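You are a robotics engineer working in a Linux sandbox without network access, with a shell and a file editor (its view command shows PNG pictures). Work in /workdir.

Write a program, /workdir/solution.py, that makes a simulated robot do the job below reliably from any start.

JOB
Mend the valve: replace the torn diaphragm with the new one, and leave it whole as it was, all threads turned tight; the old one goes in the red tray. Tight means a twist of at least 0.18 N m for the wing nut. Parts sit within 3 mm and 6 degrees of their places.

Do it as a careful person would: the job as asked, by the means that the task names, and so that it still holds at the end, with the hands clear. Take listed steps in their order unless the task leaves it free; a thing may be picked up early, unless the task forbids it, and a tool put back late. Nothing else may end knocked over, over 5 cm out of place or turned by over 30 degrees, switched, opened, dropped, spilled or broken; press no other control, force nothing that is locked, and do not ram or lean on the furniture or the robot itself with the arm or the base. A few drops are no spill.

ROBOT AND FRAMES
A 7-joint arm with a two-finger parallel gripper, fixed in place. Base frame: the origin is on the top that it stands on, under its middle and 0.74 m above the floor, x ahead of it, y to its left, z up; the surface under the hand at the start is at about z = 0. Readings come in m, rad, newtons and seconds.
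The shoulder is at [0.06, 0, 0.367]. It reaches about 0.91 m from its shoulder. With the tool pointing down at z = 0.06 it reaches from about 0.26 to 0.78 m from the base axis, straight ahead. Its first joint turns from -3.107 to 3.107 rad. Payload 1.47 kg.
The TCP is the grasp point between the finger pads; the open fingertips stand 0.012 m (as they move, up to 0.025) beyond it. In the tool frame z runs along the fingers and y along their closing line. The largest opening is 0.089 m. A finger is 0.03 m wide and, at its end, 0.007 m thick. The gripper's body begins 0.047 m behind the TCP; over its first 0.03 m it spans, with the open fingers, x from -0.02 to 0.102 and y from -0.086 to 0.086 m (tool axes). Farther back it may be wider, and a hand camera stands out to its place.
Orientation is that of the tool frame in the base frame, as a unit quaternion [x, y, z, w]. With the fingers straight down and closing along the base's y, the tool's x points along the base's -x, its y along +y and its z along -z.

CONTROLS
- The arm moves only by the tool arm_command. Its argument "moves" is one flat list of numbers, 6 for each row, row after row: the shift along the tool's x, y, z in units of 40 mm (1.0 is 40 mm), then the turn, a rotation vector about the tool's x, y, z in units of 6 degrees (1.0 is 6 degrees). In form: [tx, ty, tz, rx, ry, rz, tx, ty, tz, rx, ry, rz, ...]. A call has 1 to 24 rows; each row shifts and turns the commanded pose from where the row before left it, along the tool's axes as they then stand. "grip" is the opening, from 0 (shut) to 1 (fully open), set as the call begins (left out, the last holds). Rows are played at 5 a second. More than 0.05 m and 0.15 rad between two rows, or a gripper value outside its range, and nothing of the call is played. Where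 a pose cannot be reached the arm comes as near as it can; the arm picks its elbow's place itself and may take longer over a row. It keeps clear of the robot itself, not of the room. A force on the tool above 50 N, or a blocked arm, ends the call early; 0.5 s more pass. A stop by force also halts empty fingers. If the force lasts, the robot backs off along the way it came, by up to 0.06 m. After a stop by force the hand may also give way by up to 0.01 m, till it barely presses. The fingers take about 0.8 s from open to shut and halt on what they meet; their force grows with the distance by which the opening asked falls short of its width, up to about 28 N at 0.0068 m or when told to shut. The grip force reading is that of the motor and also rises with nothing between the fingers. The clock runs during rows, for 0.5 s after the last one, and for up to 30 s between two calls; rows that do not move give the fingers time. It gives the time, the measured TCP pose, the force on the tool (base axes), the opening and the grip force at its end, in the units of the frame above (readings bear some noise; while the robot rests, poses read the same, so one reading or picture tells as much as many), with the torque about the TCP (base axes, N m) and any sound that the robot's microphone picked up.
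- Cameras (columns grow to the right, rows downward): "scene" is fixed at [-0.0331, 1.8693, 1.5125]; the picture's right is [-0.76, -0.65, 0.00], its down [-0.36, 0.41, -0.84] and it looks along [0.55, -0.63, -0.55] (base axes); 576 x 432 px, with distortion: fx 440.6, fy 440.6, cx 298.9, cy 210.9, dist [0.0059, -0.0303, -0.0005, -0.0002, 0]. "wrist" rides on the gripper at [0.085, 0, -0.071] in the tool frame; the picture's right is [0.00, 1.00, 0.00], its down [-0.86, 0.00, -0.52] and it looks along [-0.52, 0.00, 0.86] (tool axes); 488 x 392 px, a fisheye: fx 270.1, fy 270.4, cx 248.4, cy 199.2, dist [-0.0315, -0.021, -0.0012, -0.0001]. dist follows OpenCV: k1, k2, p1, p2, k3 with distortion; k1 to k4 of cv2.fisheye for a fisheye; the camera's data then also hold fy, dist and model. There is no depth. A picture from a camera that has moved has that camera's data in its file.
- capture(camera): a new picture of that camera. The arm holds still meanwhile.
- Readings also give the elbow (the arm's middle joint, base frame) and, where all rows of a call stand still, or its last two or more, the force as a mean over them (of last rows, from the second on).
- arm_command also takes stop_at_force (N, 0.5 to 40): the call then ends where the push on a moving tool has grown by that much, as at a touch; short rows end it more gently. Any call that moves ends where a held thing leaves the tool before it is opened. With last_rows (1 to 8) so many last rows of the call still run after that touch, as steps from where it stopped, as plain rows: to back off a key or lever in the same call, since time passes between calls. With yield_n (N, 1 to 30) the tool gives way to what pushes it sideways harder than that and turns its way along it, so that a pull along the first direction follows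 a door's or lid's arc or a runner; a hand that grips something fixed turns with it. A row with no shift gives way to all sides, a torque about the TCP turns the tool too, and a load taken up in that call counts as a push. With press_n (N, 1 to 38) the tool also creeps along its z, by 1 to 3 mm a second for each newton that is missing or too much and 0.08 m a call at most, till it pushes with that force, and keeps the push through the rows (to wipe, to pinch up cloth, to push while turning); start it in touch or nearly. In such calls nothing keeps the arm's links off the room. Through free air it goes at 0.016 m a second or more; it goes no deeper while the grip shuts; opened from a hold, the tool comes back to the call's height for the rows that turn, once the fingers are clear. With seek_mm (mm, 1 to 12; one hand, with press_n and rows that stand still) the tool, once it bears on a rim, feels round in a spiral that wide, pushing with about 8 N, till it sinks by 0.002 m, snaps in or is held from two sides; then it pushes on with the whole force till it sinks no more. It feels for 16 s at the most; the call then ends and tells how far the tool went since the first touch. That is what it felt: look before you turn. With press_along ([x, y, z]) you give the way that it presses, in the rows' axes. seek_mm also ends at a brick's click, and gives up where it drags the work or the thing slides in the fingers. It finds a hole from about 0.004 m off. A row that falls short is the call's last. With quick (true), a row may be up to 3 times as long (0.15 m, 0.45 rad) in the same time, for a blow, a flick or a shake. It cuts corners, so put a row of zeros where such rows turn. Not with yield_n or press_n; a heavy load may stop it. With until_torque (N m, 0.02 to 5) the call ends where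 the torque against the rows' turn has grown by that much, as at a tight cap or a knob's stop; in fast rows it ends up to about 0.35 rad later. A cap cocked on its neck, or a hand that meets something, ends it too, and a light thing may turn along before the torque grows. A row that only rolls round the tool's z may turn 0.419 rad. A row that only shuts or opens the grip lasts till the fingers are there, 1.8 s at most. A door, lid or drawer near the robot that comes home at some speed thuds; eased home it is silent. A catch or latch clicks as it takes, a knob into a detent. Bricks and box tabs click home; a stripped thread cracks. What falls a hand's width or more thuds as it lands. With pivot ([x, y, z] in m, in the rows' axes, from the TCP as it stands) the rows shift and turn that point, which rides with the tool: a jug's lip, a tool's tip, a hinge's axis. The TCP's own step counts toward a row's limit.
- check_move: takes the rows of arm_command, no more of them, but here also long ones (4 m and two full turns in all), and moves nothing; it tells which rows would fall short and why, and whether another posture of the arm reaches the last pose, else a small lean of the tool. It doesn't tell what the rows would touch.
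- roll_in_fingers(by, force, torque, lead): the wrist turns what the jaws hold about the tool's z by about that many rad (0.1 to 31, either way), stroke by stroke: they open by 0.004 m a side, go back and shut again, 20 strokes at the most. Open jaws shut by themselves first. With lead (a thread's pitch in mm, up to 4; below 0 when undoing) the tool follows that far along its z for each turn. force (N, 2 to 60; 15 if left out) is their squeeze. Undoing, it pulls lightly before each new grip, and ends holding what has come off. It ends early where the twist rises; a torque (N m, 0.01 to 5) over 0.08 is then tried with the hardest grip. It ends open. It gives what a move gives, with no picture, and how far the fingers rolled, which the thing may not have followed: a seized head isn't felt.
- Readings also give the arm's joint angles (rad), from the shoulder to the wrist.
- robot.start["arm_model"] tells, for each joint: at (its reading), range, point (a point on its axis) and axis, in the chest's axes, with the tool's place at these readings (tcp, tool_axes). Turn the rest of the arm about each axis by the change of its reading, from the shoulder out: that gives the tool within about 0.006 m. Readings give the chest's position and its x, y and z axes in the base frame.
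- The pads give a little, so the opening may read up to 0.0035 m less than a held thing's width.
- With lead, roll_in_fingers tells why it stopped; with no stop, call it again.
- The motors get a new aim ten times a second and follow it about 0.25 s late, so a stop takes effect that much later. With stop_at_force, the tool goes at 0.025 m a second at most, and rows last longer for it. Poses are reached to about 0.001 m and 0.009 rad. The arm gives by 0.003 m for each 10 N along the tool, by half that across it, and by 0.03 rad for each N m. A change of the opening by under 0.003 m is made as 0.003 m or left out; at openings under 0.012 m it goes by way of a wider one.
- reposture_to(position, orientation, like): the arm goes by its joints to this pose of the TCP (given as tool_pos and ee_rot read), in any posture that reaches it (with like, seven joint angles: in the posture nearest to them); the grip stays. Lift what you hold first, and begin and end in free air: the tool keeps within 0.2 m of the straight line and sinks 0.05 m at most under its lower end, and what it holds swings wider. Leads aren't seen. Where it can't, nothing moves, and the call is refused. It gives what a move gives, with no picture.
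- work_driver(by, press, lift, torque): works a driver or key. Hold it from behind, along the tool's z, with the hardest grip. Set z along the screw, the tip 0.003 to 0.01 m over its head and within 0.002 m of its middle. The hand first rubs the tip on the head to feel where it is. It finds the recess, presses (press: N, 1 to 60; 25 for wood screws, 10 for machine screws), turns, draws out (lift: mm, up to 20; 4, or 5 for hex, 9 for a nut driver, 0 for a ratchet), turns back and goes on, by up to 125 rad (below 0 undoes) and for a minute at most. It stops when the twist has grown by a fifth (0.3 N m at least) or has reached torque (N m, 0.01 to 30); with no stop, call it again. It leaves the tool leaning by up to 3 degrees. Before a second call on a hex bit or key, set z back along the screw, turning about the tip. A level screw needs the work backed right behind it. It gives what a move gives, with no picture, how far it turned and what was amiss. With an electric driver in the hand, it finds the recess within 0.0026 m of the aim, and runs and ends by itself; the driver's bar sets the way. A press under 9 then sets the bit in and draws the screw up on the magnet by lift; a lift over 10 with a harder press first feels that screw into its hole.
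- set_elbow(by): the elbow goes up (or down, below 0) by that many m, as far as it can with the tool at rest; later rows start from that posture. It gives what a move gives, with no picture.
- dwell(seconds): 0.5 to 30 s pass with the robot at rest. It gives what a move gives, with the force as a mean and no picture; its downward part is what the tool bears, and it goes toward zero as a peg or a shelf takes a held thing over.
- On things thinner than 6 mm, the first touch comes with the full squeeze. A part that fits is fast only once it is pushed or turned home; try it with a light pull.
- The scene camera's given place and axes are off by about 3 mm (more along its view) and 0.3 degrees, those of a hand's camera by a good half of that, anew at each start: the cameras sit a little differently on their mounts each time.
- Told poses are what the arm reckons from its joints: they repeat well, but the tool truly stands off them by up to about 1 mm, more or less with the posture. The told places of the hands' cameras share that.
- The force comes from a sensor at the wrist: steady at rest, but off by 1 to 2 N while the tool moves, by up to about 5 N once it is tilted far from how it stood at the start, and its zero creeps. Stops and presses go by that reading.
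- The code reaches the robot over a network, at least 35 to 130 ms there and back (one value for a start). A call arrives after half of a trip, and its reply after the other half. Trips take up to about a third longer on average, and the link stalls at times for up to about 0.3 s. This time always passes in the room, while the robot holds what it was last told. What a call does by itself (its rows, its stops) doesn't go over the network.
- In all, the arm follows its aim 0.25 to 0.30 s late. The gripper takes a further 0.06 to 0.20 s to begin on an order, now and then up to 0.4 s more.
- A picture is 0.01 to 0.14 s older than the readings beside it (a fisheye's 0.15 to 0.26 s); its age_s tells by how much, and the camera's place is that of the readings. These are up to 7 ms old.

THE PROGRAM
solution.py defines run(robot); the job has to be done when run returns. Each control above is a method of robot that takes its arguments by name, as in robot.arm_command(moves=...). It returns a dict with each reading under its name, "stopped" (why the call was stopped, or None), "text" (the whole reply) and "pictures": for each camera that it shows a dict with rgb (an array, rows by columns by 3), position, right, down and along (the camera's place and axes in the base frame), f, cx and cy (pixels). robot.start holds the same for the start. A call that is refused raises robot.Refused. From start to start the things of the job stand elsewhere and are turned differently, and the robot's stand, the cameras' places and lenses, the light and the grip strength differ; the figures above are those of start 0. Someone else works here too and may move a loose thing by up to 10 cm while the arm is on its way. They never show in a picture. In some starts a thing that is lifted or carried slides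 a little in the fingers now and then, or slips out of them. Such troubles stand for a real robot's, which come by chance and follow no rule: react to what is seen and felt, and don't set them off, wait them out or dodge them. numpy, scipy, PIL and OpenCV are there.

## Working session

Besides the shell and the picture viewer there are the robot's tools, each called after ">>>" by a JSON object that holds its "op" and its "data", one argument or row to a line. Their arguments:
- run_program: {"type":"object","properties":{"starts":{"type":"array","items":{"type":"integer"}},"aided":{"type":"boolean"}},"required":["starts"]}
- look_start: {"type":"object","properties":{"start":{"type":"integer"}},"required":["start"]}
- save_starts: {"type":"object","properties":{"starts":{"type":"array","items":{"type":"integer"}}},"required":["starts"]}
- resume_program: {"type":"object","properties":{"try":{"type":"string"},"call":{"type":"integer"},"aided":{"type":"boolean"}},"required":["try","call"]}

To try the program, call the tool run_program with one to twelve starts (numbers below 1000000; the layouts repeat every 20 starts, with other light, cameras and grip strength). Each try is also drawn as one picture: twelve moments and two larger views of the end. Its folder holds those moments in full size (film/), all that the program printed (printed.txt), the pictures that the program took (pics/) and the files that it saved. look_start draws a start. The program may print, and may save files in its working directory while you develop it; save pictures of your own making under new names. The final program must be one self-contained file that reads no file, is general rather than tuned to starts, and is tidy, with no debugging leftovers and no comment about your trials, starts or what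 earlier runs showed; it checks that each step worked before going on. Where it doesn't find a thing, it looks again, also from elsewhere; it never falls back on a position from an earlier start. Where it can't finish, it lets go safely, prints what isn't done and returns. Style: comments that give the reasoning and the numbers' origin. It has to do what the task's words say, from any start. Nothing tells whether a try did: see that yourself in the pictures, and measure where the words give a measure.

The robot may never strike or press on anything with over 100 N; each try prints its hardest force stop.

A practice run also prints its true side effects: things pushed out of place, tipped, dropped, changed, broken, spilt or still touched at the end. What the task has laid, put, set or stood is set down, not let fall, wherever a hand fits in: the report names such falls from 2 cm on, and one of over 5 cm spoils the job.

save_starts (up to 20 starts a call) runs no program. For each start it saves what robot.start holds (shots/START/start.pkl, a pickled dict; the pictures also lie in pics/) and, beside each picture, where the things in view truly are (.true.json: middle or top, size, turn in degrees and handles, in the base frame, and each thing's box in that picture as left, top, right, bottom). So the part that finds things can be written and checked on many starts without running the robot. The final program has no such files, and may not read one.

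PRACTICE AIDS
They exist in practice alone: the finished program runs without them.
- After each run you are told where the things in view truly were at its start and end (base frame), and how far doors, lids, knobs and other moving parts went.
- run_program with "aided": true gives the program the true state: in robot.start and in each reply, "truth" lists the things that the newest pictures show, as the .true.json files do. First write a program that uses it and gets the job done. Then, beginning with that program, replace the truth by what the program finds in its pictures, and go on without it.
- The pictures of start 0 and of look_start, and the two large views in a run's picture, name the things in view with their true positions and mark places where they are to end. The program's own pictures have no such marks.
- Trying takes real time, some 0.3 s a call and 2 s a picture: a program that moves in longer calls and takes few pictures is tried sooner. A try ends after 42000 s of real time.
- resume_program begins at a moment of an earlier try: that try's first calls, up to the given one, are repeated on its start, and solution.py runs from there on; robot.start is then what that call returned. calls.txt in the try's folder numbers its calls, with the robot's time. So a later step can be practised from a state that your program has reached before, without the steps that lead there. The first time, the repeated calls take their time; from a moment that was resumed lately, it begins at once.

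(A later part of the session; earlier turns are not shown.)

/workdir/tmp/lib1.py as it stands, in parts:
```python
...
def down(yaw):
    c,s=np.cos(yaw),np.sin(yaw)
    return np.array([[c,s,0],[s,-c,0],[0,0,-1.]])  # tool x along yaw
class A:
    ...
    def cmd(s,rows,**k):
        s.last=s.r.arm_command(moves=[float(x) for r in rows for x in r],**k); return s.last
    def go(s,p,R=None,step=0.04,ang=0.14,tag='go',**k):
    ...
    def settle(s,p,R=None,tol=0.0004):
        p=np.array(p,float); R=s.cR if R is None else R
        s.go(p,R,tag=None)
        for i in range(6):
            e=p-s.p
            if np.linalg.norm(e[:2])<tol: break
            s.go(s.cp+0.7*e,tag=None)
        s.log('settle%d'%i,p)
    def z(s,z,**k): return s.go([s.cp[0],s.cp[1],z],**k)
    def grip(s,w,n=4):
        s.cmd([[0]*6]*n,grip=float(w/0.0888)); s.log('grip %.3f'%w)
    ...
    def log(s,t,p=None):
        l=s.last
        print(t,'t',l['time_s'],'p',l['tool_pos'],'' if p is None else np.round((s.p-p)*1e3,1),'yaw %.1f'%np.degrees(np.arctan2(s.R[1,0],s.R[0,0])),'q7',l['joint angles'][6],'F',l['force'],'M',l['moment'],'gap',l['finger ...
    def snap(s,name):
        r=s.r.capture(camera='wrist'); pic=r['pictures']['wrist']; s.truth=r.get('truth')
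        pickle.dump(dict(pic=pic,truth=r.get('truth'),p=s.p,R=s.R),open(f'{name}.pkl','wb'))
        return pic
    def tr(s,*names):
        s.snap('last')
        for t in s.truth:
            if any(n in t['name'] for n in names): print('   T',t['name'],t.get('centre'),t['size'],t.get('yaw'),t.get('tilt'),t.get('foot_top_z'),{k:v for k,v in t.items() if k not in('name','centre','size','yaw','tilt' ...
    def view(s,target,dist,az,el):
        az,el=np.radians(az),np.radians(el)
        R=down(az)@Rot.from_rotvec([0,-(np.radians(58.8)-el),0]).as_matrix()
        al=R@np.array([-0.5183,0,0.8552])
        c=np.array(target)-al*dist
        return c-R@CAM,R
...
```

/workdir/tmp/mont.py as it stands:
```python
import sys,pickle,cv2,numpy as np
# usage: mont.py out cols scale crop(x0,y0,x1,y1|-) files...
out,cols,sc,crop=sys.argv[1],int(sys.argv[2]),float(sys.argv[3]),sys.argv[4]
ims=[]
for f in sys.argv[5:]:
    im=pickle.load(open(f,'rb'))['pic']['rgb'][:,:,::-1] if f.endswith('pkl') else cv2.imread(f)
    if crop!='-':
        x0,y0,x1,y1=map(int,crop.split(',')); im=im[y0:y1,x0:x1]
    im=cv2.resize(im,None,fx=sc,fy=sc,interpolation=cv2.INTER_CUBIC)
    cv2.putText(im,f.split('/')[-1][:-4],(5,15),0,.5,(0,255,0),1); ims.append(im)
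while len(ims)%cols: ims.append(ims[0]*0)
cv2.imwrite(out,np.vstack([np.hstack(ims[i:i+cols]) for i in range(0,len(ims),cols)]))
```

View /workdir/tmp/a.png

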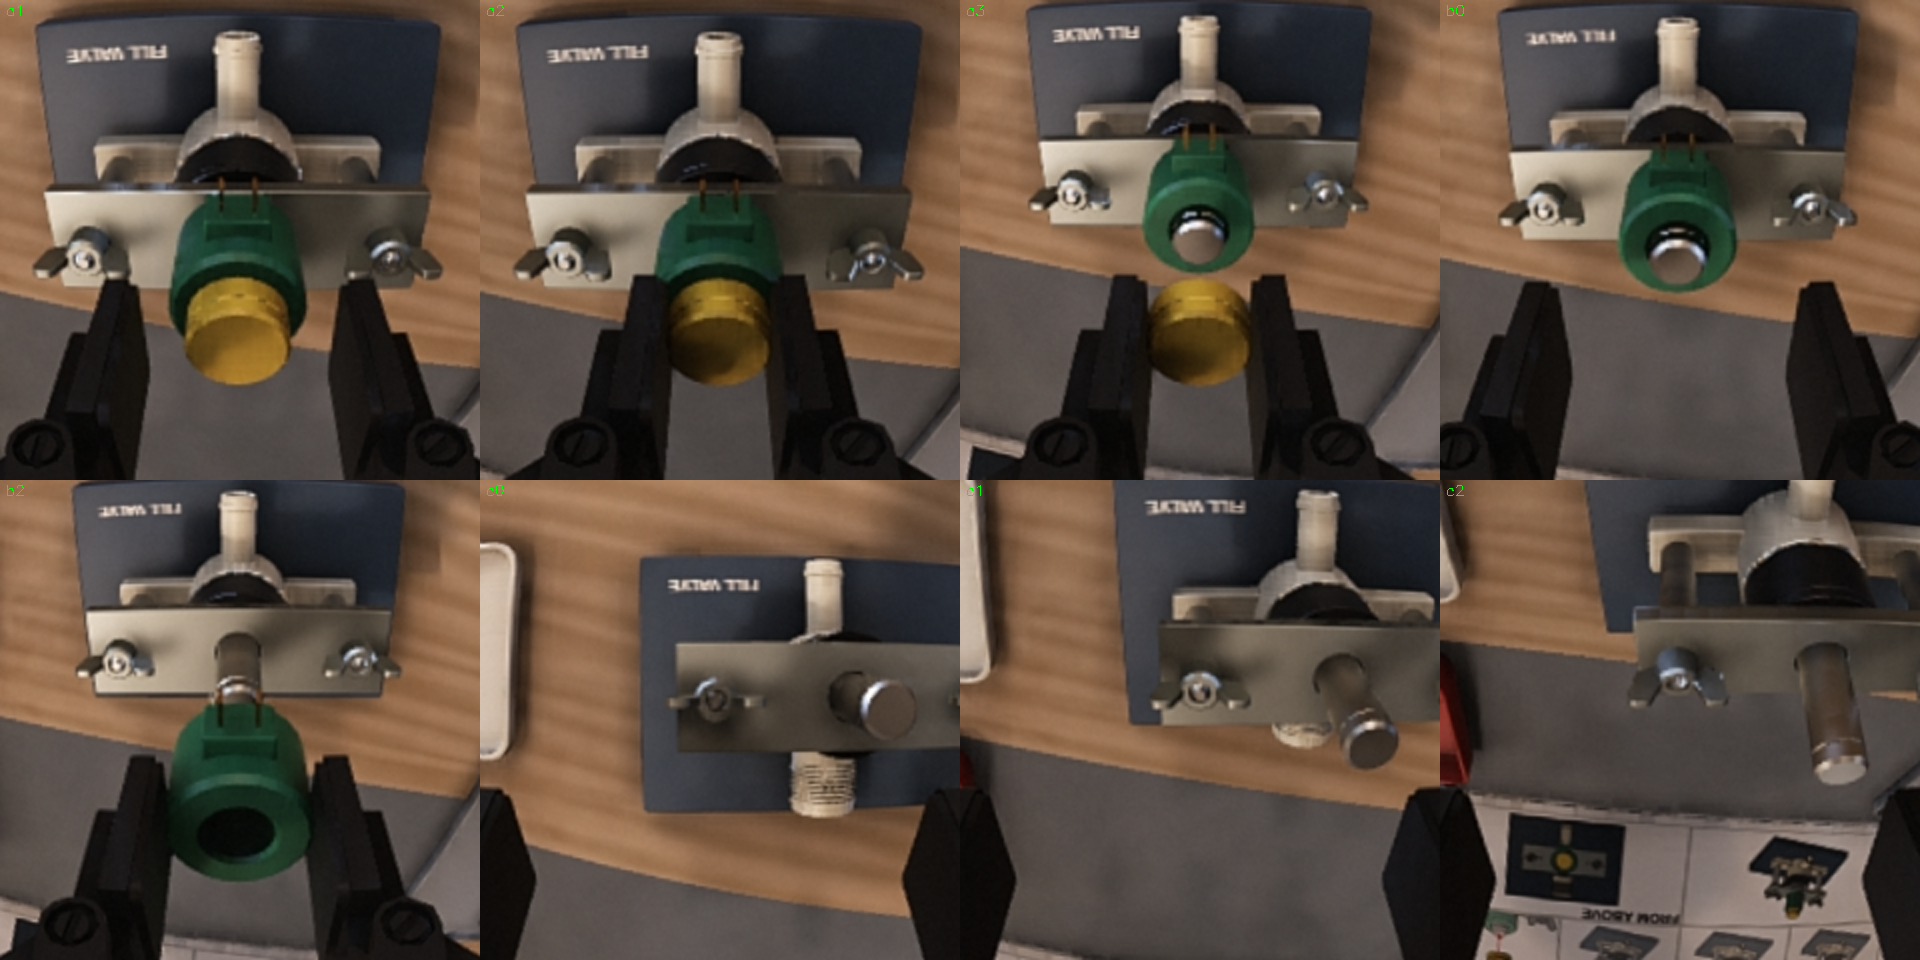

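```bash
cd /workdir; cat >> tmp/lib1.py <<'E'
import builtins
_f=open('log.txt','w')
def print(*a): builtins.print(*a,file=_f,flush=True)
def extra(a):
    print('   X',[l for l in a.last['text'].split('\n') if not l.startswith(('time_s','tool_pos','ee_rot','force:','moment','finger_gap','grip_force','joint','elbow','chest'))])
E
cat > tmp/m.py <<'E'
def run(robot):
    a=A(robot)
    N=V+U*0.043
    a.go(N+Z*0.14,down(psi-np.pi),grip=0.3)
    a.settle(N+Z*0.1025); a.grip(0); a.snap('a0')
    y=psi-np.pi
    for k in range(3):
        for j in range(2):
            y+=np.pi/2
            a.go(a.cp,down(y),ang=0.2)
            a.tr('nut')
        a.grip(0.025); a.z(0.125); 
        y-=np.pi; a.go(a.cp,down(y+np.pi/2),ang=0.4,tag=None); a.go(a.cp,down(y),ang=0.4,tag=None); a.settle(N+Z*0.1025); a.grip(0)
    a.snap('a1')
    a.grip(0.025); a.z(0.15)
    N=V-U*0.043
    a.go(N+Z*0.15); a.settle(N+Z*0.1025); a.grip(0)
    a.last=robot.roll_in_fingers(by=-6.28,lead=-1.0); a.log('roll'); extra(a); a.tr('nut'); a.snap('a2')
    a.last=robot.roll_in_fingers(by=-31,lead=-1.0); a.log('roll'); extra(a); a.tr('nut'); a.snap('a3')
E
cat tmp/lib1.py tmp/m.py > solution.py
```

```text
(no output)
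```

>>> {"op": "resume_program", "data": {
  "try": "runs/006_start17",
  "call": 57,
  "aided": true
}}

```text
start 17: the program ran to its end; ended at 236 s after 71 calls; force stops 0; side effects: none; picture: runs/007_start17/film.png
truly, at the start (base frame, m): fill valve body middle [0.501, -0.045, 0.043], turned -168.0 degrees; new diaphragm middle [0.312, -0.067, 0.013], turned -171.0 degrees; valve bonnet middle [0.501, -0.045, 0.079], turned -168.0 degrees; clamp bracket middle [0.501, -0.045, 0.072], turned -168.0 degrees; solenoid coil middle [0.5, -0.04, 0.09], turned -168.0 degrees; wing nut middle [0.543, -0.035, 0.083], turned -168.0 degrees; wing nut middle [0.459, -0.054, 0.083], turned -168.0 degrees; coil cap middle [0.501, -0.045, 0.112], turned -168.0 degrees; scrap top [0.29, -0.215, 0.004], turned 180.0 degrees; white spares tray middle [0.312, -0.067, 0.006], turned -171.0 degrees
truly, at the end (base frame, m): fill valve body middle [0.501, -0.045, 0.043], turned -168.0 degrees; valve bonnet middle [0.501, -0.045, 0.079], turned -168.0 degrees; clamp bracket middle [0.501, -0.045, 0.072], turned -168.0 degrees; solenoid coil middle [0.489, 0.124, 0.015], turned -168.0 degrees; wing nut middle [0.543, -0.035, 0.085], turned -6.0 degrees; wing nut middle [0.459, -0.054, 0.084], turned -6.0 degrees; coil cap middle [0.42, 0.12, 0.006], turned -168.0 degrees; scrap top [0.29, -0.215, 0.004], turned 180.0 degrees; white spares tray middle [0.312, -0.067, 0.006], turned -171.0 degrees; dishwasher sump middle [0.56, 0.06, -0.157], turned 0.0 degrees; grey work tray middle [0.798, -0.151, 0.008], turned 178.0 degrees; red tray middle [0.29, -0.215, 0.013], turned 180.0 degrees; valve leaflet middle [0.53, -0.43, 0.133], turned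 180.0 degrees
```

```bash
cd /workdir; D=$(ls -d runs/* | tail -1); cat $D/log.txt | cut -c1-330; python3 tmp/mont.py tmp/a.png 4 2 130,90,370,330 $D/a?.pkl
```

```text
go t 62.5 p [0.4588, -0.0542, 0.1407] [-0.2 -0.3  0.7] yaw 12.2 q7 -0.323 F [-0.3, 0.2, 0.4] M [-0.04, -0.05, 0.01] gap 0.0266 0.1   
settle5 t 68.2 p [0.4596, -0.0537, 0.1028] [0.6 0.2 0.3] yaw 12.3 q7 -0.298 F [-0.3, 0.2, 0.0] M [-0.04, -0.05, 0.01] gap 0.0266 0.0   
grip 0.000 t 70.2 p [0.4595, -0.0536, 0.1027]  yaw 12.3 q7 -0.298 F [-0.6, 0.9, 0.0] M [-0.02, -0.05, 0.0] gap 0.0122 27.6   
go t 72.6 p [0.4584, -0.0528, 0.1024] [-1.2  0.4  0.1] yaw 102.6 q7 -1.737 F [-2.4, 2.1, 1.1] M [0.03, -0.08, -0.01] gap 0.0115 27.9   
   T wing nut [0.543, -0.035, 0.083] [0.028, 0.012, 0.016] -168.0 0 [0.075, 0.091] {}
   T wing nut [0.459, -0.054, 0.083] [0.028, 0.012, 0.016] -95.0 0 [0.075, 0.091] {}
go t 74.9 p [0.4578, -0.054, 0.103] [-1.8 -0.8  0.7] yaw -167.7 q7 -3.065 F [-3.7, 0.8, 1.8] M [0.01, -0.11, 0.03] gap 0.0115 27.6   
   T wing nut [0.459, -0.054, 0.083] [0.028, 0.012, 0.016] -6.0 0 [0.075, 0.091] {}
grip 0.025 t 76.8 p [0.4589, -0.0537, 0.1031]  yaw -167.7 q7 -3.053 F [-0.4, 0.1, -0.1] M [0.0, -0.06, 0.0] gap 0.0248 0.1   
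go t 77.6 p [0.4586, -0.0536, 0.1252] [-1.  -0.4  0.2] yaw -167.8 q7 -3.054 F [-0.3, -0.1, -0.2] M [0.01, -0.04, 0.01] gap 0.0248 0.1   
settle1 t 82.2 p [0.4592, -0.0542, 0.1022] [ 0.2 -0.3 -0.3] yaw 12.3 q7 -0.143 F [-0.1, -0.1, -0.1] M [0.01, -0.03, 0.0] gap 0.0248 0.0   
grip 0.000 t 84.0 p [0.4587, -0.0537, 0.1024]  yaw 12.4 q7 -0.145 F [-0.1, 0.6, -0.1] M [0.02, 0.0, 0.01] gap 0.0115 27.3   
go t 86.3 p [0.4588, -0.0537, 0.1026] [-0.8  0.2  0.6] yaw 102.5 q7 -1.536 F [-1.9, 2.7, 1.1] M [0.05, -0.02, -0.01] gap 0.0115 27.9   
   T wing nut [0.543, -0.035, 0.083] [0.028, 0.012, 0.016] -168.0 0 [0.075, 0.091] {}
   T wing nut [0.459, -0.054, 0.084] [0.028, 0.012, 0.016] 84.0 0 [0.076, 0.092] {}
go t 88.6 p [0.4588, -0.0538, 0.1028] [-0.8  0.1  0.8] yaw -167.4 q7 -2.902 F [-1.4, 2.8, 0.5] M [-0.02, -0.04, 0.03] gap 0.0115 27.7   
   T wing nut [0.459, -0.054, 0.084] [0.028, 0.012, 0.016] 174.0 0 [0.076, 0.092] {}
grip 0.025 t 90.3 p [0.4594, -0.0546, 0.1028]  yaw -167.4 q7 -2.904 F [-0.4, 0.1, -0.1] M [-0.02, -0.08, 0.01] gap 0.0248 0.1   
go t 91.1 p [0.4589, -0.0544, 0.1256] [-0.7 -0.5  0.6] yaw -167.4 q7 -2.95 F [-0.5, 0.2, 0.0] M [-0.03, -0.08, 0.01] gap 0.0248 0.1   
settle5 t 99.9 p [0.4597, -0.054, 0.1028] [ 0.7 -0.1  0.3] yaw 12.3 q7 -0.082 F [-0.6, 0.2, -0.1] M [-0.02, -0.1, 0.0] gap 0.0248 0.0   
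grip 0.000 t 101.8 p [0.4596, -0.0538, 0.1028]  yaw 12.3 q7 -0.084 F [-0.6, 0.7, 0.4] M [0.02, -0.06, 0.0] gap 0.0115 27.4   
go t 104.0 p [0.4585, -0.0527, 0.1028] [-1.4  0.3  0.7] yaw 102.8 q7 -1.471 F [-1.8, 2.2, -0.1] M [0.02, -0.05, -0.02] gap 0.0115 28.2   
   T wing nut [0.543, -0.035, 0.083] [0.028, 0.012, 0.016] -168.0 0 [0.075, 0.091] {}
   T wing nut [0.459, -0.054, 0.084] [0.028, 0.012, 0.016] -95.0 0 [0.076, 0.092] {}
go t 106.3 p [0.4578, -0.0538, 0.103] [-2.1 -0.8  0.9] yaw -167.4 q7 -2.838 F [-6.0, 0.3, 3.4] M [0.03, 0.02, -0.03] gap 0.0115 28.0   
   T wing nut [0.459, -0.054, 0.084] [0.028, 0.012, 0.016] -6.0 0 [0.076, 0.092] {}
grip 0.025 t 108.5 p [0.4577, -0.0539, 0.1029]  yaw -167.3 q7 -2.845 F [0.1, 0.0, 0.0] M [0.0, 0.0, 0.0] gap 0.0248 0.1   
go t 109.3 p [0.4597, -0.0529, 0.1254] [-0.2  0.1  0.4] yaw -167.7 q7 -2.892 F [-0.2, 0.4, 0.0] M [-0.04, -0.06, 0.0] gap 0.0248 0.0   
settle5 t 118.0 p [0.4597, -0.0543, 0.102] [ 0.7 -0.4 -0.5] yaw 12.5 q7 -0.052 F [-0.4, -0.1, 0.1] M [0.02, -0.07, 0.01] gap 0.0248 0.0   
grip 0.000 t 120.1 p [0.4596, -0.0538, 0.102]  yaw 12.5 q7 -0.056 F [-0.6, 2.2, 0.8] M [0.07, 0.01, 0.01] gap 0.0115 28.3   
grip 0.025 t 122.0 p [0.4597, -0.0544, 0.102]  yaw 12.5 q7 -0.056 F [-0.4, 0.1, 0.2] M [0.0, -0.07, 0.01] gap 0.0248 0.1   
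go t 123.1 p [0.4595, -0.0541, 0.1497] [-0.4 -0.4 -0.3] yaw 12.5 q7 -0.218 F [-0.2, 0.2, 0.1] M [-0.03, -0.04, 0.01] gap 0.0248 0.0   
go t 124.3 p [0.543, -0.0359, 0.1498] [ 0.  -0.4 -0.2] yaw 12.5 q7 -0.042 F [-0.3, 0.1, 0.4] M [-0.02, -0.07, 0.0] gap 0.0248 0.1   
settle5 t 130.2 p [0.5431, -0.0354, 0.1027] [0.1 0.1 0.2] yaw 12.5 q7 0.045 F [0.2, 0.0, 0.3] M [-0.01, 0.01, 0.01] gap 0.0248 0.1   
grip 0.000 t 132.0 p [0.5429, -0.0353, 0.1024]  yaw 12.5 q7 0.045 F [-0.1, 0.9, 0.3] M [-0.06, -0.03, 0.04] gap 0.0122 27.4   
roll t 167.9 p [0.5429, -0.0356, 0.1034]  yaw 102.1 q7 -1.445 F [-0.1, -0.2, -0.1] M [0.05, -0.03, 0.01] gap 0.0392 0.0   
   X ['mean force: [-0.09, -0.17, -0.07]', 'fingers rolled: -6.283', 'strokes: 3']
   T wing nut [0.543, -0.035, 0.084] [0.028, 0.012, 0.016] 105.0 0 [0.076, 0.092] {}
   T wing nut [0.459, -0.054, 0.084] [0.028, 0.012, 0.016] -6.0 0 [0.076, 0.092] {}
roll t 236.0 p [0.5427, -0.0351, 0.1056]  yaw -167.8 q7 -2.953 F [-0.1, -0.4, -0.3] M [0.06, -0.03, 0.01] gap 0.04 0.1   
   X ['mean force: [-0.05, -0.36, -0.35]', 'fingers rolled: -14.137', 'strokes: 6']
   T wing nut [0.543, -0.035, 0.085] [0.028, 0.012, 0.016] -6.0 0 [0.077, 0.093] {}
   T wing nut [0.459, -0.054, 0.084] [0.028, 0.012, 0.016] -6.0 0 [0.076, 0.092] {}
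```

View /workdir/tmp/a.png

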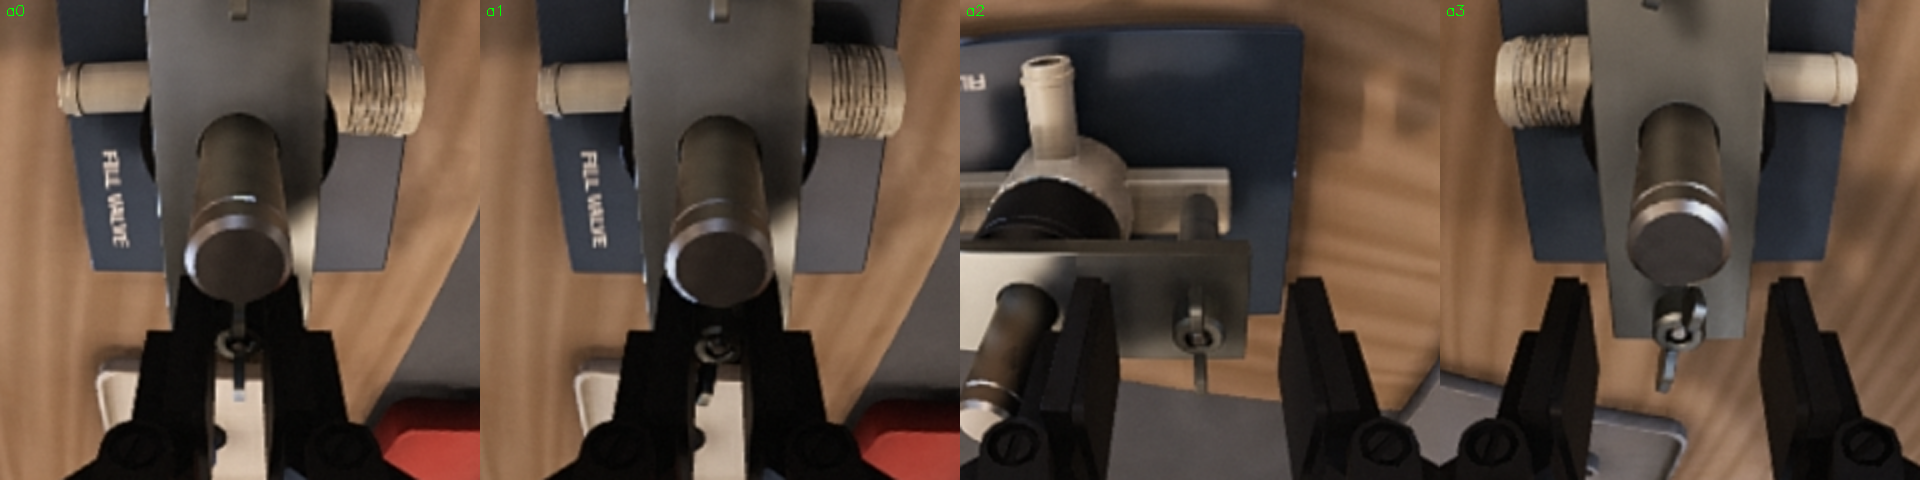

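```bash
cd /workdir; cat >> tmp/lib1.py <<'E'
def near(a,name,P):
    a.snap('last')
    c=[t for t in a.truth if name in t['name']]
    if not c: return None
    t=min(c,key=lambda t:np.linalg.norm(np.array(t['centre'][:2])-P[:2])); return (t['centre'],t['yaw'],t['tilt'],t['foot_top_z'])
E
cat > tmp/m.py <<'E'
def run(robot):
    a=A(robot)
    y=psi-np.pi
    a.z(0.15); a.go(a.cp,down(y+np.pi/2),ang=.4);a.go(a.cp,down(y),ang=.4)
    for n,(N,z) in enumerate([(V+U*0.043,0.1035),(V-U*0.043,0.1045)]):
        a.go(N+Z*0.15,down(y),grip=0.036/0.0888,tag=None)
        a.settle(N+Z*z)
        for k in range(22):
            a.cmd([[0]*6]*3,grip=0)
            a.go(a.cp+Z*0.0002,down(y+np.pi/2),ang=0.2,tag=None)
            a.go(a.cp+Z*0.0002,down(y+np.pi),ang=0.2,tag=None)
            z0=a.cp[2]
            a.z(z0+0.002,step=0.001,tag='pull %d'%k)
            print('    ',near(a,'nut',N))
            if a.last['force'][2]>-2.0:
                a.z(z0+0.005,step=0.001,tag='pull more')
                if a.last['force'][2]>-2.0: break
            a.z(z0,tag=None)
            a.cmd([[0]*6]*2,grip=0.036/0.0888)
            a.go(a.cp,down(y+np.pi/2),ang=0.4,tag=None); a.go(a.cp,down(y),ang=0.4,tag=None)
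        a.z(0.15); a.snap('a%d'%n)
        a.go([0.56+0.06*n,0.12,0.15],down(y+np.pi/2)); a.z(0.04); a.z(0.02,step=0.002,stop_at_force=3); print(near(a,'nut',a.p)); a.snap('b%d'%n); a.grip(0.03);a.snap('c%d'%n);  a.z(0.15); print(near(a,'nut',a.p))
    a.go(V+Z*0.16,down(psi-np.pi/2),grip=0.6); a.snap('d0')
E
cat tmp/lib1.py tmp/m.py > solution.py
```

```text
(no output)
```

>>> {"op": "resume_program", "data": {
  "try": "runs/007_start17",
  "call": 71,
  "aided": true
}}

```text
start 17: the program ran to its end; ended at 127 s after 43 calls; force stops 0; side effects: none; picture: runs/008_start17/film.png
truly, at the start (base frame, m): fill valve body middle [0.501, -0.045, 0.043], turned -168.0 degrees; new diaphragm middle [0.312, -0.067, 0.013], turned -171.0 degrees; valve bonnet middle [0.501, -0.045, 0.079], turned -168.0 degrees; clamp bracket middle [0.501, -0.045, 0.072], turned -168.0 degrees; solenoid coil middle [0.5, -0.04, 0.09], turned -168.0 degrees; wing nut middle [0.543, -0.035, 0.083], turned -168.0 degrees; wing nut middle [0.459, -0.054, 0.083], turned -168.0 degrees; coil cap middle [0.501, -0.045, 0.112], turned -168.0 degrees; scrap top [0.29, -0.215, 0.004], turned 180.0 degrees; white spares tray middle [0.312, -0.067, 0.006], turned -171.0 degrees
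truly, at the end (base frame, m): fill valve body middle [0.45, -0.037, 0.043], turned -174.0 degrees; new diaphragm middle [0.312, -0.067, 0.013], turned -171.0 degrees; valve bonnet middle [0.45, -0.037, 0.079], turned -113.0 degrees; clamp bracket middle [0.45, -0.037, 0.072], turned -174.0 degrees; solenoid coil middle [0.489, 0.124, 0.015], turned -168.0 degrees; wing nut middle [0.493, -0.033, 0.083], turned -174.0 degrees; wing nut middle [0.408, -0.041, 0.083], turned -102.0 degrees; coil cap middle [0.42, 0.12, 0.006], turned -168.0 degrees; scrap top [0.29, -0.215, 0.004], turned 180.0 degrees; white spares tray middle [0.312, -0.067, 0.006], turned -171.0 degrees; red tray middle [0.29, -0.215, 0.013], turned 180.0 degrees; grey work tray middle [0.798, -0.151, 0.008], turned 178.0 degrees; dishwasher sump middle [0.56, 0.06, -0.157], turned 0.0 degrees; valve leaflet middle [0.53, -0.43, 0.133], turned 180.0 degrees
```

```bash
cd /workdir; D=$(ls -d runs/* | tail -1); cat $D/log.txt | cut -c1-150 | sed 's/q7.*F \[/F [/'; python3 tmp/mont.py tmp/a.png 4 2 130,90,370,330 $D/{a0,b0,c0,d0}.pkl
```

```text
go t 76.1 p [0.4565, -0.0541, 0.1499] [-1.3 -0.2 -0.1] yaw -167.7 F [-1.8, 0.0, -14.5] M [-0.06, 0.11, 0.01] gap 0.0115 27.4   
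go t 77.5 p [0.458, -0.054, 0.1509] [ 0.2 -0.1  0.9] yaw 102.5 F [-0.4, 1.3, -14.3] M [-0.14, -0.02, 0.1] gap 0.0032 24.6   
go t 78.8 p [0.4594, -0.0534, 0.1496] [ 1.6  0.5 -0.4] yaw 17.1 F [-0.2, 0.4, 0.0] M [-0.05, -0.03, 0.01] gap 0.0 23.1 stopped in row 4: the
settle0 t 81.3 p [0.4592, -0.0539, 0.1039] [0.2 0.  0.4] yaw 12.4 F [-0.1, 0.0, 0.0] M [0.01, -0.04, 0.01] gap 0.036 0.1   
pull 0 t 88.2 p [0.4634, -0.0553, 0.1073] [ 0.3  0.3 -0.4] yaw 147.3 F [0.3, 0.0, -0.3] M [-0.02, -0.04, -0.01] gap 0.0 22.2   
     ([0.493, -0.033, 0.083], -174.0, 0, [0.075, 0.091])
pull more t 89.7 p [0.4628, -0.0555, 0.1098] [-0.3  0.1 -0.9] yaw 147.3 F [-0.4, -2.4, -1.1] M [-0.02, -0.07, 0.04] gap 0.0 22.6   
go t 90.5 p [0.4624, -0.0553, 0.1499] [-0.7  0.3 -0.1] yaw 147.4 F [-0.3, 0.2, -0.1] M [-0.02, -0.07, 0.0] gap 0.0 22.5   
go t 92.4 p [0.5606, 0.1205, 0.1499] [ 0.6  0.5 -0.1] yaw 102.0 F [0.2, 0.1, 0.3] M [-0.01, 0.0, 0.0] gap 0.0 22.2   
go t 93.6 p [0.5607, 0.1209, 0.0395] [ 0.7  0.9 -0.5] yaw 102.3 F [-0.2, 0.3, 0.4] M [-0.04, -0.05, -0.01] gap 0.0 22.5   
go t 96.2 p [0.5598, 0.1205, 0.0242] [-0.2  0.5  4.2] yaw 102.3 F [-0.5, 0.4, 0.6] M [-0.04, -0.06, 0.01] gap 0.0 22.7 stopped in row 10: th
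([0.408, -0.041, 0.083], -102.0, 0, [0.075, 0.091])
grip 0.030 t 98.1 p [0.5597, 0.1204, 0.0248]  yaw 102.3 F [-1.5, 0.1, 2.3] M [-0.03, -0.08, -0.02] gap 0.0295 0.0   
go t 99.7 p [0.5591, 0.1201, 0.1496] [-0.9  0.1 -0.4] yaw 102.3 F [-0.5, 0.0, -0.1] M [0.0, -0.08, 0.01] gap 0.0299 0.0   
([0.493, -0.033, 0.083], -174.0, 0, [0.075, 0.091])
settle0 t 104.0 p [0.5431, -0.0351, 0.1046] [0.1 0.4 0.1] yaw 12.7 F [-0.1, 0.3, 0.2] M [-0.04, -0.05, 0.01] gap 0.036 0.0   
pull 0 t 111.5 p [0.5425, -0.035, 0.106] [-0.5  0.5 -0.9] yaw -167.7 F [-0.3, 0.2, -0.1] M [-0.02, -0.06, 0.01] gap 0.0 22.8   
     ([0.493, -0.033, 0.083], -174.0, 0, [0.075, 0.091])
pull more t 113.0 p [0.5425, -0.0351, 0.1093] [-0.5  0.4 -0.6] yaw -167.7 F [-0.1, 0.4, -0.2] M [-0.04, -0.04, 0.0] gap 0.0 22.1   
go t 114.0 p [0.5431, -0.0349, 0.1492] [ 0.1  0.6 -0.8] yaw -167.7 F [-0.2, 0.0, -0.2] M [0.01, -0.04, 0.0] gap 0.0 22.7   
go t 117.1 p [0.6201, 0.1198, 0.1498] [ 0.1 -0.2 -0.2] yaw 102.2 F [-0.2, -0.1, 0.2] M [0.02, -0.05, 0.01] gap 0.0 22.4   
go t 118.5 p [0.6194, 0.1202, 0.0394] [-0.6  0.2 -0.6] yaw 102.3 F [-0.1, -0.1, 0.4] M [0.02, -0.04, 0.01] gap 0.0 22.7   
go t 121.0 p [0.62, 0.1201, 0.0243] [-0.   0.1  4.3] yaw 102.3 F [-0.4, 0.2, 0.6] M [-0.04, -0.02, 0.01] gap 0.0 22.3 stopped in row 10: the
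([0.493, -0.033, 0.083], -174.0, 0, [0.075, 0.091])
grip 0.030 t 123.2 p [0.6202, 0.1203, 0.0248]  yaw 102.3 F [0.6, 0.6, 1.8] M [-0.04, -0.03, 0.02] gap 0.0299 0.1   
go t 124.8 p [0.6194, 0.1197, 0.1494] [-0.6 -0.3 -0.6] yaw 102.3 F [0.0, 0.0, -0.4] M [-0.01, -0.01, 0.0] gap 0.0299 0.1   
([0.493, -0.033, 0.083], -174.0, 0, [0.075, 0.091])
go t 126.7 p [0.5001, -0.0446, 0.1599] [-0.9  0.1 -0.1] yaw 102.3 F [-0.1, 0.1, 0.1] M [-0.01, -0.01, 0.01] gap 0.0529 0.0   
```

View /workdir/tmp/a.png

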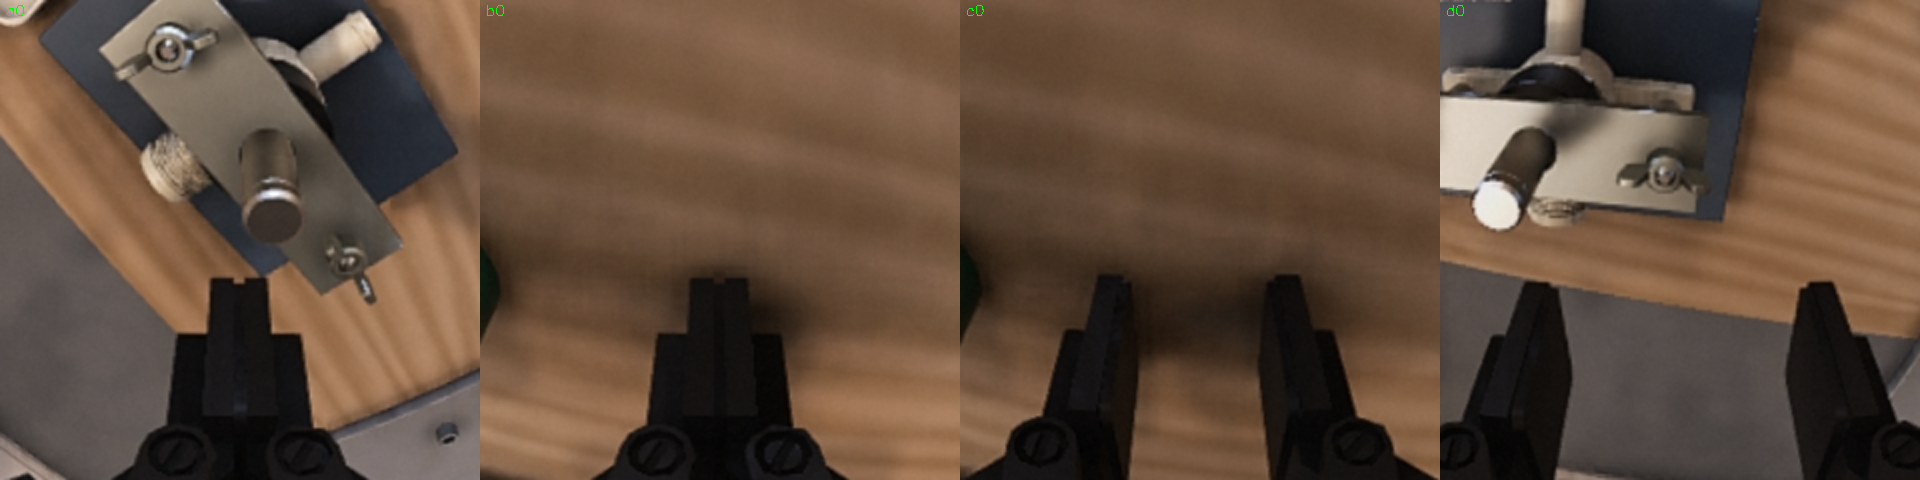

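```bash
cd /workdir
tail -n 2 runs/007_start17/calls.txt
```

```text
127 236.1 s capture
128 236.2 s capture
```

>>> {"op": "resume_program", "data": {
  "try": "runs/007_start17",
  "call": 128,
  "aided": true
}}

```text
start 17: the program ran to its end; ended at 498 s after 189 calls; force stops 0; side effects: none; picture: runs/009_start17/film.png
truly, at the start (base frame, m): fill valve body middle [0.501, -0.045, 0.043], turned -168.0 degrees; new diaphragm middle [0.312, -0.067, 0.013], turned -171.0 degrees; valve bonnet middle [0.501, -0.045, 0.079], turned -168.0 degrees; clamp bracket middle [0.501, -0.045, 0.072], turned -168.0 degrees; solenoid coil middle [0.5, -0.04, 0.09], turned -168.0 degrees; wing nut middle [0.543, -0.035, 0.083], turned -168.0 degrees; wing nut middle [0.459, -0.054, 0.083], turned -168.0 degrees; coil cap middle [0.501, -0.045, 0.112], turned -168.0 degrees; scrap top [0.29, -0.215, 0.004], turned 180.0 degrees; white spares tray middle [0.312, -0.067, 0.006], turned -171.0 degrees
truly, at the end (base frame, m): fill valve body middle [0.501, -0.045, 0.043], turned -168.0 degrees; new diaphragm middle [0.312, -0.067, 0.013], turned -171.0 degrees; valve bonnet middle [0.501, -0.045, 0.079], turned -168.0 degrees; clamp bracket middle [0.501, -0.045, 0.072], turned -168.0 degrees; solenoid coil middle [0.489, 0.124, 0.015], turned -168.0 degrees; wing nut middle [0.62, 0.12, 0.008], turned -96.0 degrees; wing nut middle [0.56, 0.12, 0.008], turned -97.0 degrees; coil cap middle [0.42, 0.12, 0.006], turned -168.0 degrees; scrap top [0.29, -0.215, 0.004], turned 180.0 degrees; white spares tray middle [0.312, -0.067, 0.006], turned -171.0 degrees; red tray middle [0.29, -0.215, 0.013], turned 180.0 degrees; grey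 work tray middle [0.798, -0.151, 0.008], turned 178.0 degrees; dishwasher sump middle [0.56, 0.06, -0.157], turned 0.0 degrees; valve leaflet middle [0.53, -0.43, 0.133], turned 180.0 degrees
```

```bash
cd /workdir; D=$(ls -d runs/* | tail -1); cat $D/log.txt | cut -c1-150 | sed 's/q7.*F \[/F [/'; tail -n1 $D/calls.txt; python3 tmp/mont.py tmp/a.png 4 2 130,90,370,330 $D/{a0,b0,c0,d0}.pkl
```

```text
go t 237.2 p [0.5423, -0.0352, 0.1495] [-0.4 -0.1 -0.5] yaw -167.7 F [0.0, -0.5, -0.5] M [0.09, -0.02, 0.01] gap 0.04 0.0   
go t 238.7 p [0.543, -0.0362, 0.1502] [ 0.3 -1.1  0.2] yaw 102.1 F [0.0, -0.6, -0.4] M [0.09, -0.01, 0.0] gap 0.04 0.0   
go t 240.1 p [0.543, -0.0356, 0.1495] [ 0.3 -0.5 -0.5] yaw 12.3 F [0.2, -0.2, -0.1] M [0.04, 0.01, 0.01] gap 0.04 0.0   
settle1 t 243.1 p [0.4588, -0.0537, 0.1028] [-0.2  0.2 -0.7] yaw 12.5 F [0.1, -0.6, -0.1] M [0.1, -0.01, -0.01] gap 0.036 0.1   
pull 0 t 250.4 p [0.4582, -0.0543, 0.1032] [-0.5 -0.1 -2.4] yaw -167.5 F [1.0, 2.3, -5.2] M [0.06, -0.05, 0.03] gap 0.0115 28.0   
     ([0.459, -0.054, 0.085], 174.0, 0, [0.077, 0.093])
pull 1 t 263.2 p [0.4587, -0.0539, 0.1038] [-0.   0.3 -2.2] yaw -167.5 F [0.7, 2.0, -3.7] M [0.07, 0.04, 0.02] gap 0.0115 27.3   
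     ([0.459, -0.054, 0.085], -6.0, 0, [0.077, 0.093])
pull 2 t 275.8 p [0.4583, -0.0541, 0.1037] [-0.4  0.1 -2.7] yaw -167.6 F [-0.1, 2.2, -6.0] M [0.09, -0.01, 0.01] gap 0.0115 28.1   
     ([0.459, -0.054, 0.085], 174.0, 0, [0.077, 0.093])
pull 3 t 288.6 p [0.458, -0.0543, 0.1035] [-0.7 -0.1 -3.3] yaw -167.6 F [-2.2, 1.3, -5.0] M [0.05, 0.02, 0.0] gap 0.0115 28.4   
     ([0.459, -0.054, 0.086], -6.0, 0, [0.078, 0.094])
pull 4 t 301.7 p [0.4584, -0.0541, 0.1039] [-0.3  0.1 -3.3] yaw -167.7 F [1.9, -0.1, -7.1] M [0.1, -0.09, 0.0] gap 0.0115 28.0   
     ([0.459, -0.054, 0.086], 174.0, 0, [0.078, 0.094])
pull 5 t 314.3 p [0.4583, -0.054, 0.1042] [-0.4  0.2 -3.4] yaw -167.4 F [1.3, 0.8, -6.1] M [0.02, -0.1, 0.02] gap 0.0115 27.6   
     ([0.459, -0.054, 0.087], -6.0, 0, [0.079, 0.095])
pull 6 t 326.9 p [0.4582, -0.0543, 0.1043] [-0.5 -0.1 -3.7] yaw -167.3 F [-2.2, 1.7, -5.2] M [0.06, -0.05, 0.02] gap 0.0115 27.7   
     ([0.459, -0.054, 0.087], 174.0, 0, [0.079, 0.095])
pull 7 t 340.3 p [0.4578, -0.0542, 0.1039] [-0.9 -0.  -4.5] yaw -167.4 F [-2.5, 2.4, -4.5] M [0.11, -0.01, -0.02] gap 0.0115 27.6   
     ([0.459, -0.054, 0.087], -6.0, 0, [0.079, 0.095])
pull 8 t 353.6 p [0.4583, -0.0539, 0.1042] [-0.4  0.3 -4.6] yaw -167.4 F [-2.2, 1.7, -5.6] M [0.05, -0.04, 0.01] gap 0.0115 28.2   
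     ([0.459, -0.054, 0.088], 174.0, 0, [0.08, 0.096])
pull 9 t 366.3 p [0.4588, -0.0544, 0.1058] [ 0.1 -0.2 -3.4] yaw -167.7 F [-0.6, 0.1, -0.7] M [-0.01, -0.11, 0.01] gap 0.0115 28.0   
     ([0.459, -0.054, 0.09], -6.0, 0, [0.082, 0.098])
pull more t 367.8 p [0.459, -0.054, 0.109] [ 0.3  0.2 -3.2] yaw -167.7 F [-0.3, 0.1, -0.7] M [-0.01, -0.07, -0.01] gap 0.0115 28.1   
go t 368.6 p [0.4588, -0.0546, 0.1472] [ 0.1 -0.4 -2.8] yaw -167.7 F [-0.3, 0.0, -0.6] M [0.0, -0.07, -0.01] gap 0.0115 27.9   
go t 371.7 p [0.5601, 0.1202, 0.1473] [ 0.1  0.2 -2.7] yaw 102.3 F [-0.3, 0.0, -0.6] M [0.01, -0.05, 0.01] gap 0.0115 27.9   
go t 372.9 p [0.5605, 0.1195, 0.0371] [ 0.5 -0.5 -2.9] yaw 102.7 F [-0.4, 0.1, -0.6] M [0.0, -0.08, 0.0] gap 0.0115 27.7   
go t 375.1 p [0.5602, 0.12, 0.025] [0.2 0.  5. ] yaw 102.7 F [-0.7, 0.5, -0.3] M [-0.04, -0.1, -0.01] gap 0.0115 27.3 stopped in row 8: the 
([0.56, 0.12, 0.009], -96.0, 0, [0.001, 0.017])
grip 0.030 t 377.1 p [0.5603, 0.1199, 0.025]  yaw 102.7 F [-0.3, 0.3, -0.6] M [-0.04, -0.08, -0.01] gap 0.0299 0.1   
go t 378.8 p [0.5598, 0.1201, 0.1499] [-0.2  0.1 -0.1] yaw 102.7 F [-0.1, 0.3, -0.6] M [-0.04, -0.03, -0.01] gap 0.0299 0.1   
([0.56, 0.12, 0.008], -97.0, 0, [0.0, 0.016])
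settle1 t 383.8 p [0.5432, -0.0354, 0.1045] [0.2 0.1 0. ] yaw 12.6 F [-0.1, 0.2, -0.5] M [-0.02, -0.04, -0.01] gap 0.036 0.0   
pull 0 t 391.0 p [0.5419, -0.0357, 0.1048] [-0.7 -0.  -2.2] yaw -167.1 F [-1.8, 2.4, -4.2] M [-0.03, -0.05, -0.02] gap 0.0115 27.5   
     ([0.543, -0.036, 0.085], 174.0, 0, [0.077, 0.093])
pull 1 t 404.1 p [0.5422, -0.0356, 0.1043] [-0.4  0.1 -3.1] yaw -167.4 F [-2.3, -0.5, -3.2] M [-0.02, -0.07, -0.02] gap 0.0115 27.9   
     ([0.543, -0.036, 0.086], -6.0, 0, [0.078, 0.094])
pull 2 t 417.6 p [0.5419, -0.0358, 0.105] [-0.7 -0.1 -2.8] yaw -167.4 F [-2.2, 2.1, -3.5] M [0.0, -0.03, 0.0] gap 0.0115 27.8   
     ([0.543, -0.036, 0.086], 174.0, 0, [0.078, 0.094])
pull 3 t 430.5 p [0.5423, -0.0359, 0.1052] [-0.3 -0.2 -3. ] yaw -167.4 F [-2.6, 0.1, -2.8] M [-0.04, -0.01, 0.02] gap 0.0115 28.0   
     ([0.543, -0.036, 0.087], -6.0, 0, [0.079, 0.095])
pull 4 t 443.3 p [0.5421, -0.0359, 0.105] [-0.5 -0.2 -3.6] yaw -167.4 F [-2.2, -0.9, -6.2] M [-0.03, -0.07, -0.01] gap 0.0115 28.1   
     ([0.543, -0.036, 0.087], 174.0, 0, [0.079, 0.095])
pull 5 t 456.9 p [0.5426, -0.0358, 0.1054] [-0.  -0.1 -3.6] yaw -167.5 F [0.6, -0.3, -3.0] M [0.07, -0.09, 0.0] gap 0.0115 28.1   
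     ([0.543, -0.036, 0.087], -6.0, 0, [0.079, 0.095])
pull 6 t 469.3 p [0.5422, -0.0358, 0.1053] [-0.4 -0.1 -4.1] yaw -167.6 F [-2.0, -0.9, -5.4] M [-0.01, -0.03, -0.02] gap 0.0115 28.6   
     ([0.543, -0.036, 0.088], 174.0, 0, [0.08, 0.096])
pull 7 t 482.7 p [0.5429, -0.0357, 0.107] [ 0.3 -0.  -2.8] yaw -167.5 F [-0.5, -0.1, -0.7] M [0.02, -0.09, 0.01] gap 0.0115 28.0   
     ([0.543, -0.036, 0.09], -6.0, 0, [0.082, 0.098])
pull more t 484.2 p [0.5431, -0.0356, 0.1103] [ 0.5  0.1 -2.5] yaw -167.5 F [-0.6, -0.3, -0.9] M [0.05, -0.1, 0.0] gap 0.0115 28.4   
go t 485.2 p [0.5421, -0.0357, 0.1475] [-0.5 -0.  -2.5] yaw -167.5 F [-0.4, -0.3, -0.9] M [0.06, -0.07, 0.0] gap 0.0115 28.1   
go t 488.3 p [0.6205, 0.1199, 0.1478] [ 0.5 -0.1 -2.2] yaw 102.3 F [-0.4, -0.3, -1.0] M [0.04, -0.07, -0.01] gap 0.0115 27.8   
go t 489.7 p [0.6202, 0.1203, 0.0374] [ 0.2  0.3 -2.6] yaw 102.6 F [-0.3, -0.3, -0.3] M [0.04, -0.05, -0.01] gap 0.0115 27.9   
go t 492.0 p [0.6201, 0.1203, 0.0255] [0.1 0.3 5.5] yaw 102.6 F [-0.8, -0.1, -0.4] M [0.03, -0.13, 0.0] gap 0.0115 28.0 stopped in row 8: th
([0.62, 0.12, 0.008], -96.0, 0, [0.0, 0.016])
grip 0.030 t 494.0 p [0.6201, 0.1203, 0.0255]  yaw 102.6 F [-0.7, -0.2, -0.8] M [0.04, -0.14, 0.0] gap 0.0299 0.1   
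go t 495.5 p [0.6194, 0.1203, 0.1499] [-0.6  0.3 -0.1] yaw 102.6 F [-0.4, 0.1, -1.1] M [-0.01, -0.08, 0.0] gap 0.0299 0.1   
([0.62, 0.12, 0.008], -96.0, 0, [0.0, 0.016])
go t 497.4 p [0.5006, -0.0455, 0.1597] [-0.4 -0.8 -0.3] yaw 102.6 F [-0.5, 0.1, -0.4] M [-0.01, -0.08, 0.0] gap 0.0529 0.0   
317 497.5 s capture
```

View /workdir/tmp/a.png

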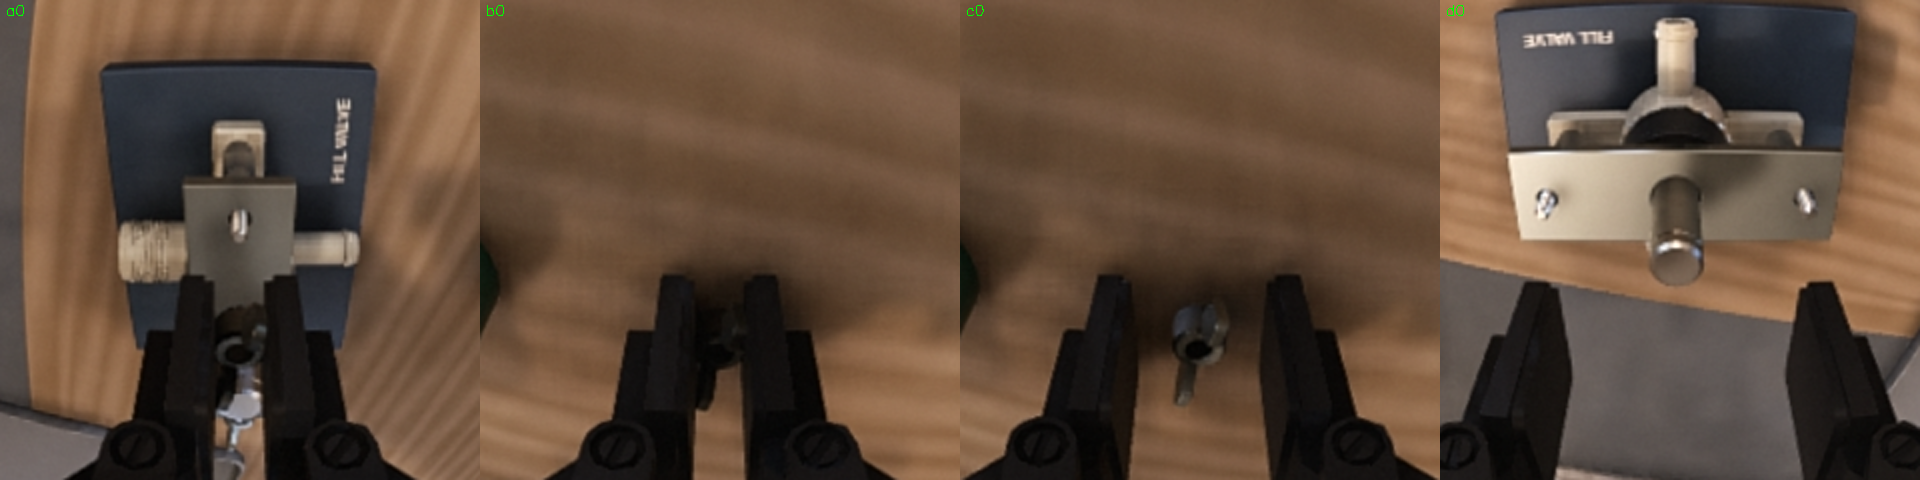

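```bash
cd /workdir
cat > tmp/m.py <<'E'
def run(robot):
    a=A(robot)
    y=psi
    R=down(y-np.pi)
    a.go(V+Z*0.16,R,grip=0.047/0.0888)
    a.settle(V+Z*0.0945)
    a.grip(0); a.snap('a0')
    for k in range(3): a.z(a.cp[2]+0.005,step=0.002)
    a.z(0.16,step=0.005); a.snap('a1'); a.tr('bracket','bonnet')
    a.go([0.5,0.19,0.16]); a.z(0.035); a.z(0.015,step=0.002,stop_at_force=3); a.snap('a2'); a.grip(0.047); a.z(0.16); a.tr('bracket')
    a.go(V+Z*0.16,down(psi-np.pi/2),grip=1); 
    p,R=a.view(V+Z*0.075,0.18,102,30); a.go(p,R); a.snap('b0')
    a.go(V+Z*0.16,down(psi-np.pi/2),grip=0.35); 
    a.settle(V+Z*0.112); a.grip(0); a.snap('b1')
    for k in range(3): a.z(a.cp[2]+0.004,step=0.001)
    a.z(0.19,step=0.005); a.snap('b2'); a.tr('bonnet','plunger','torn')
    a.go([0.35,0.12,0.19]); a.z(0.08); a.z(0.05,step=0.002,stop_at_force=3); a.grip(0.035); a.z(0.16); a.tr('bonnet')
    a.go(V+Z*0.16,down(psi-np.pi/2),grip=1); 
    for i,el in enumerate([85,60,35]):
        p,R=a.view(V+Z*0.06,0.15,102,el); a.go(p,R); a.snap('c%d'%i)
    a.tr('plunger','torn','armature')
    print([t['name'] for t in a.truth])
    a.go(V+Z*0.14,down(psi-np.pi/2))
E
cat tmp/lib1.py tmp/m.py > solution.py
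```

```text
(no output)
```

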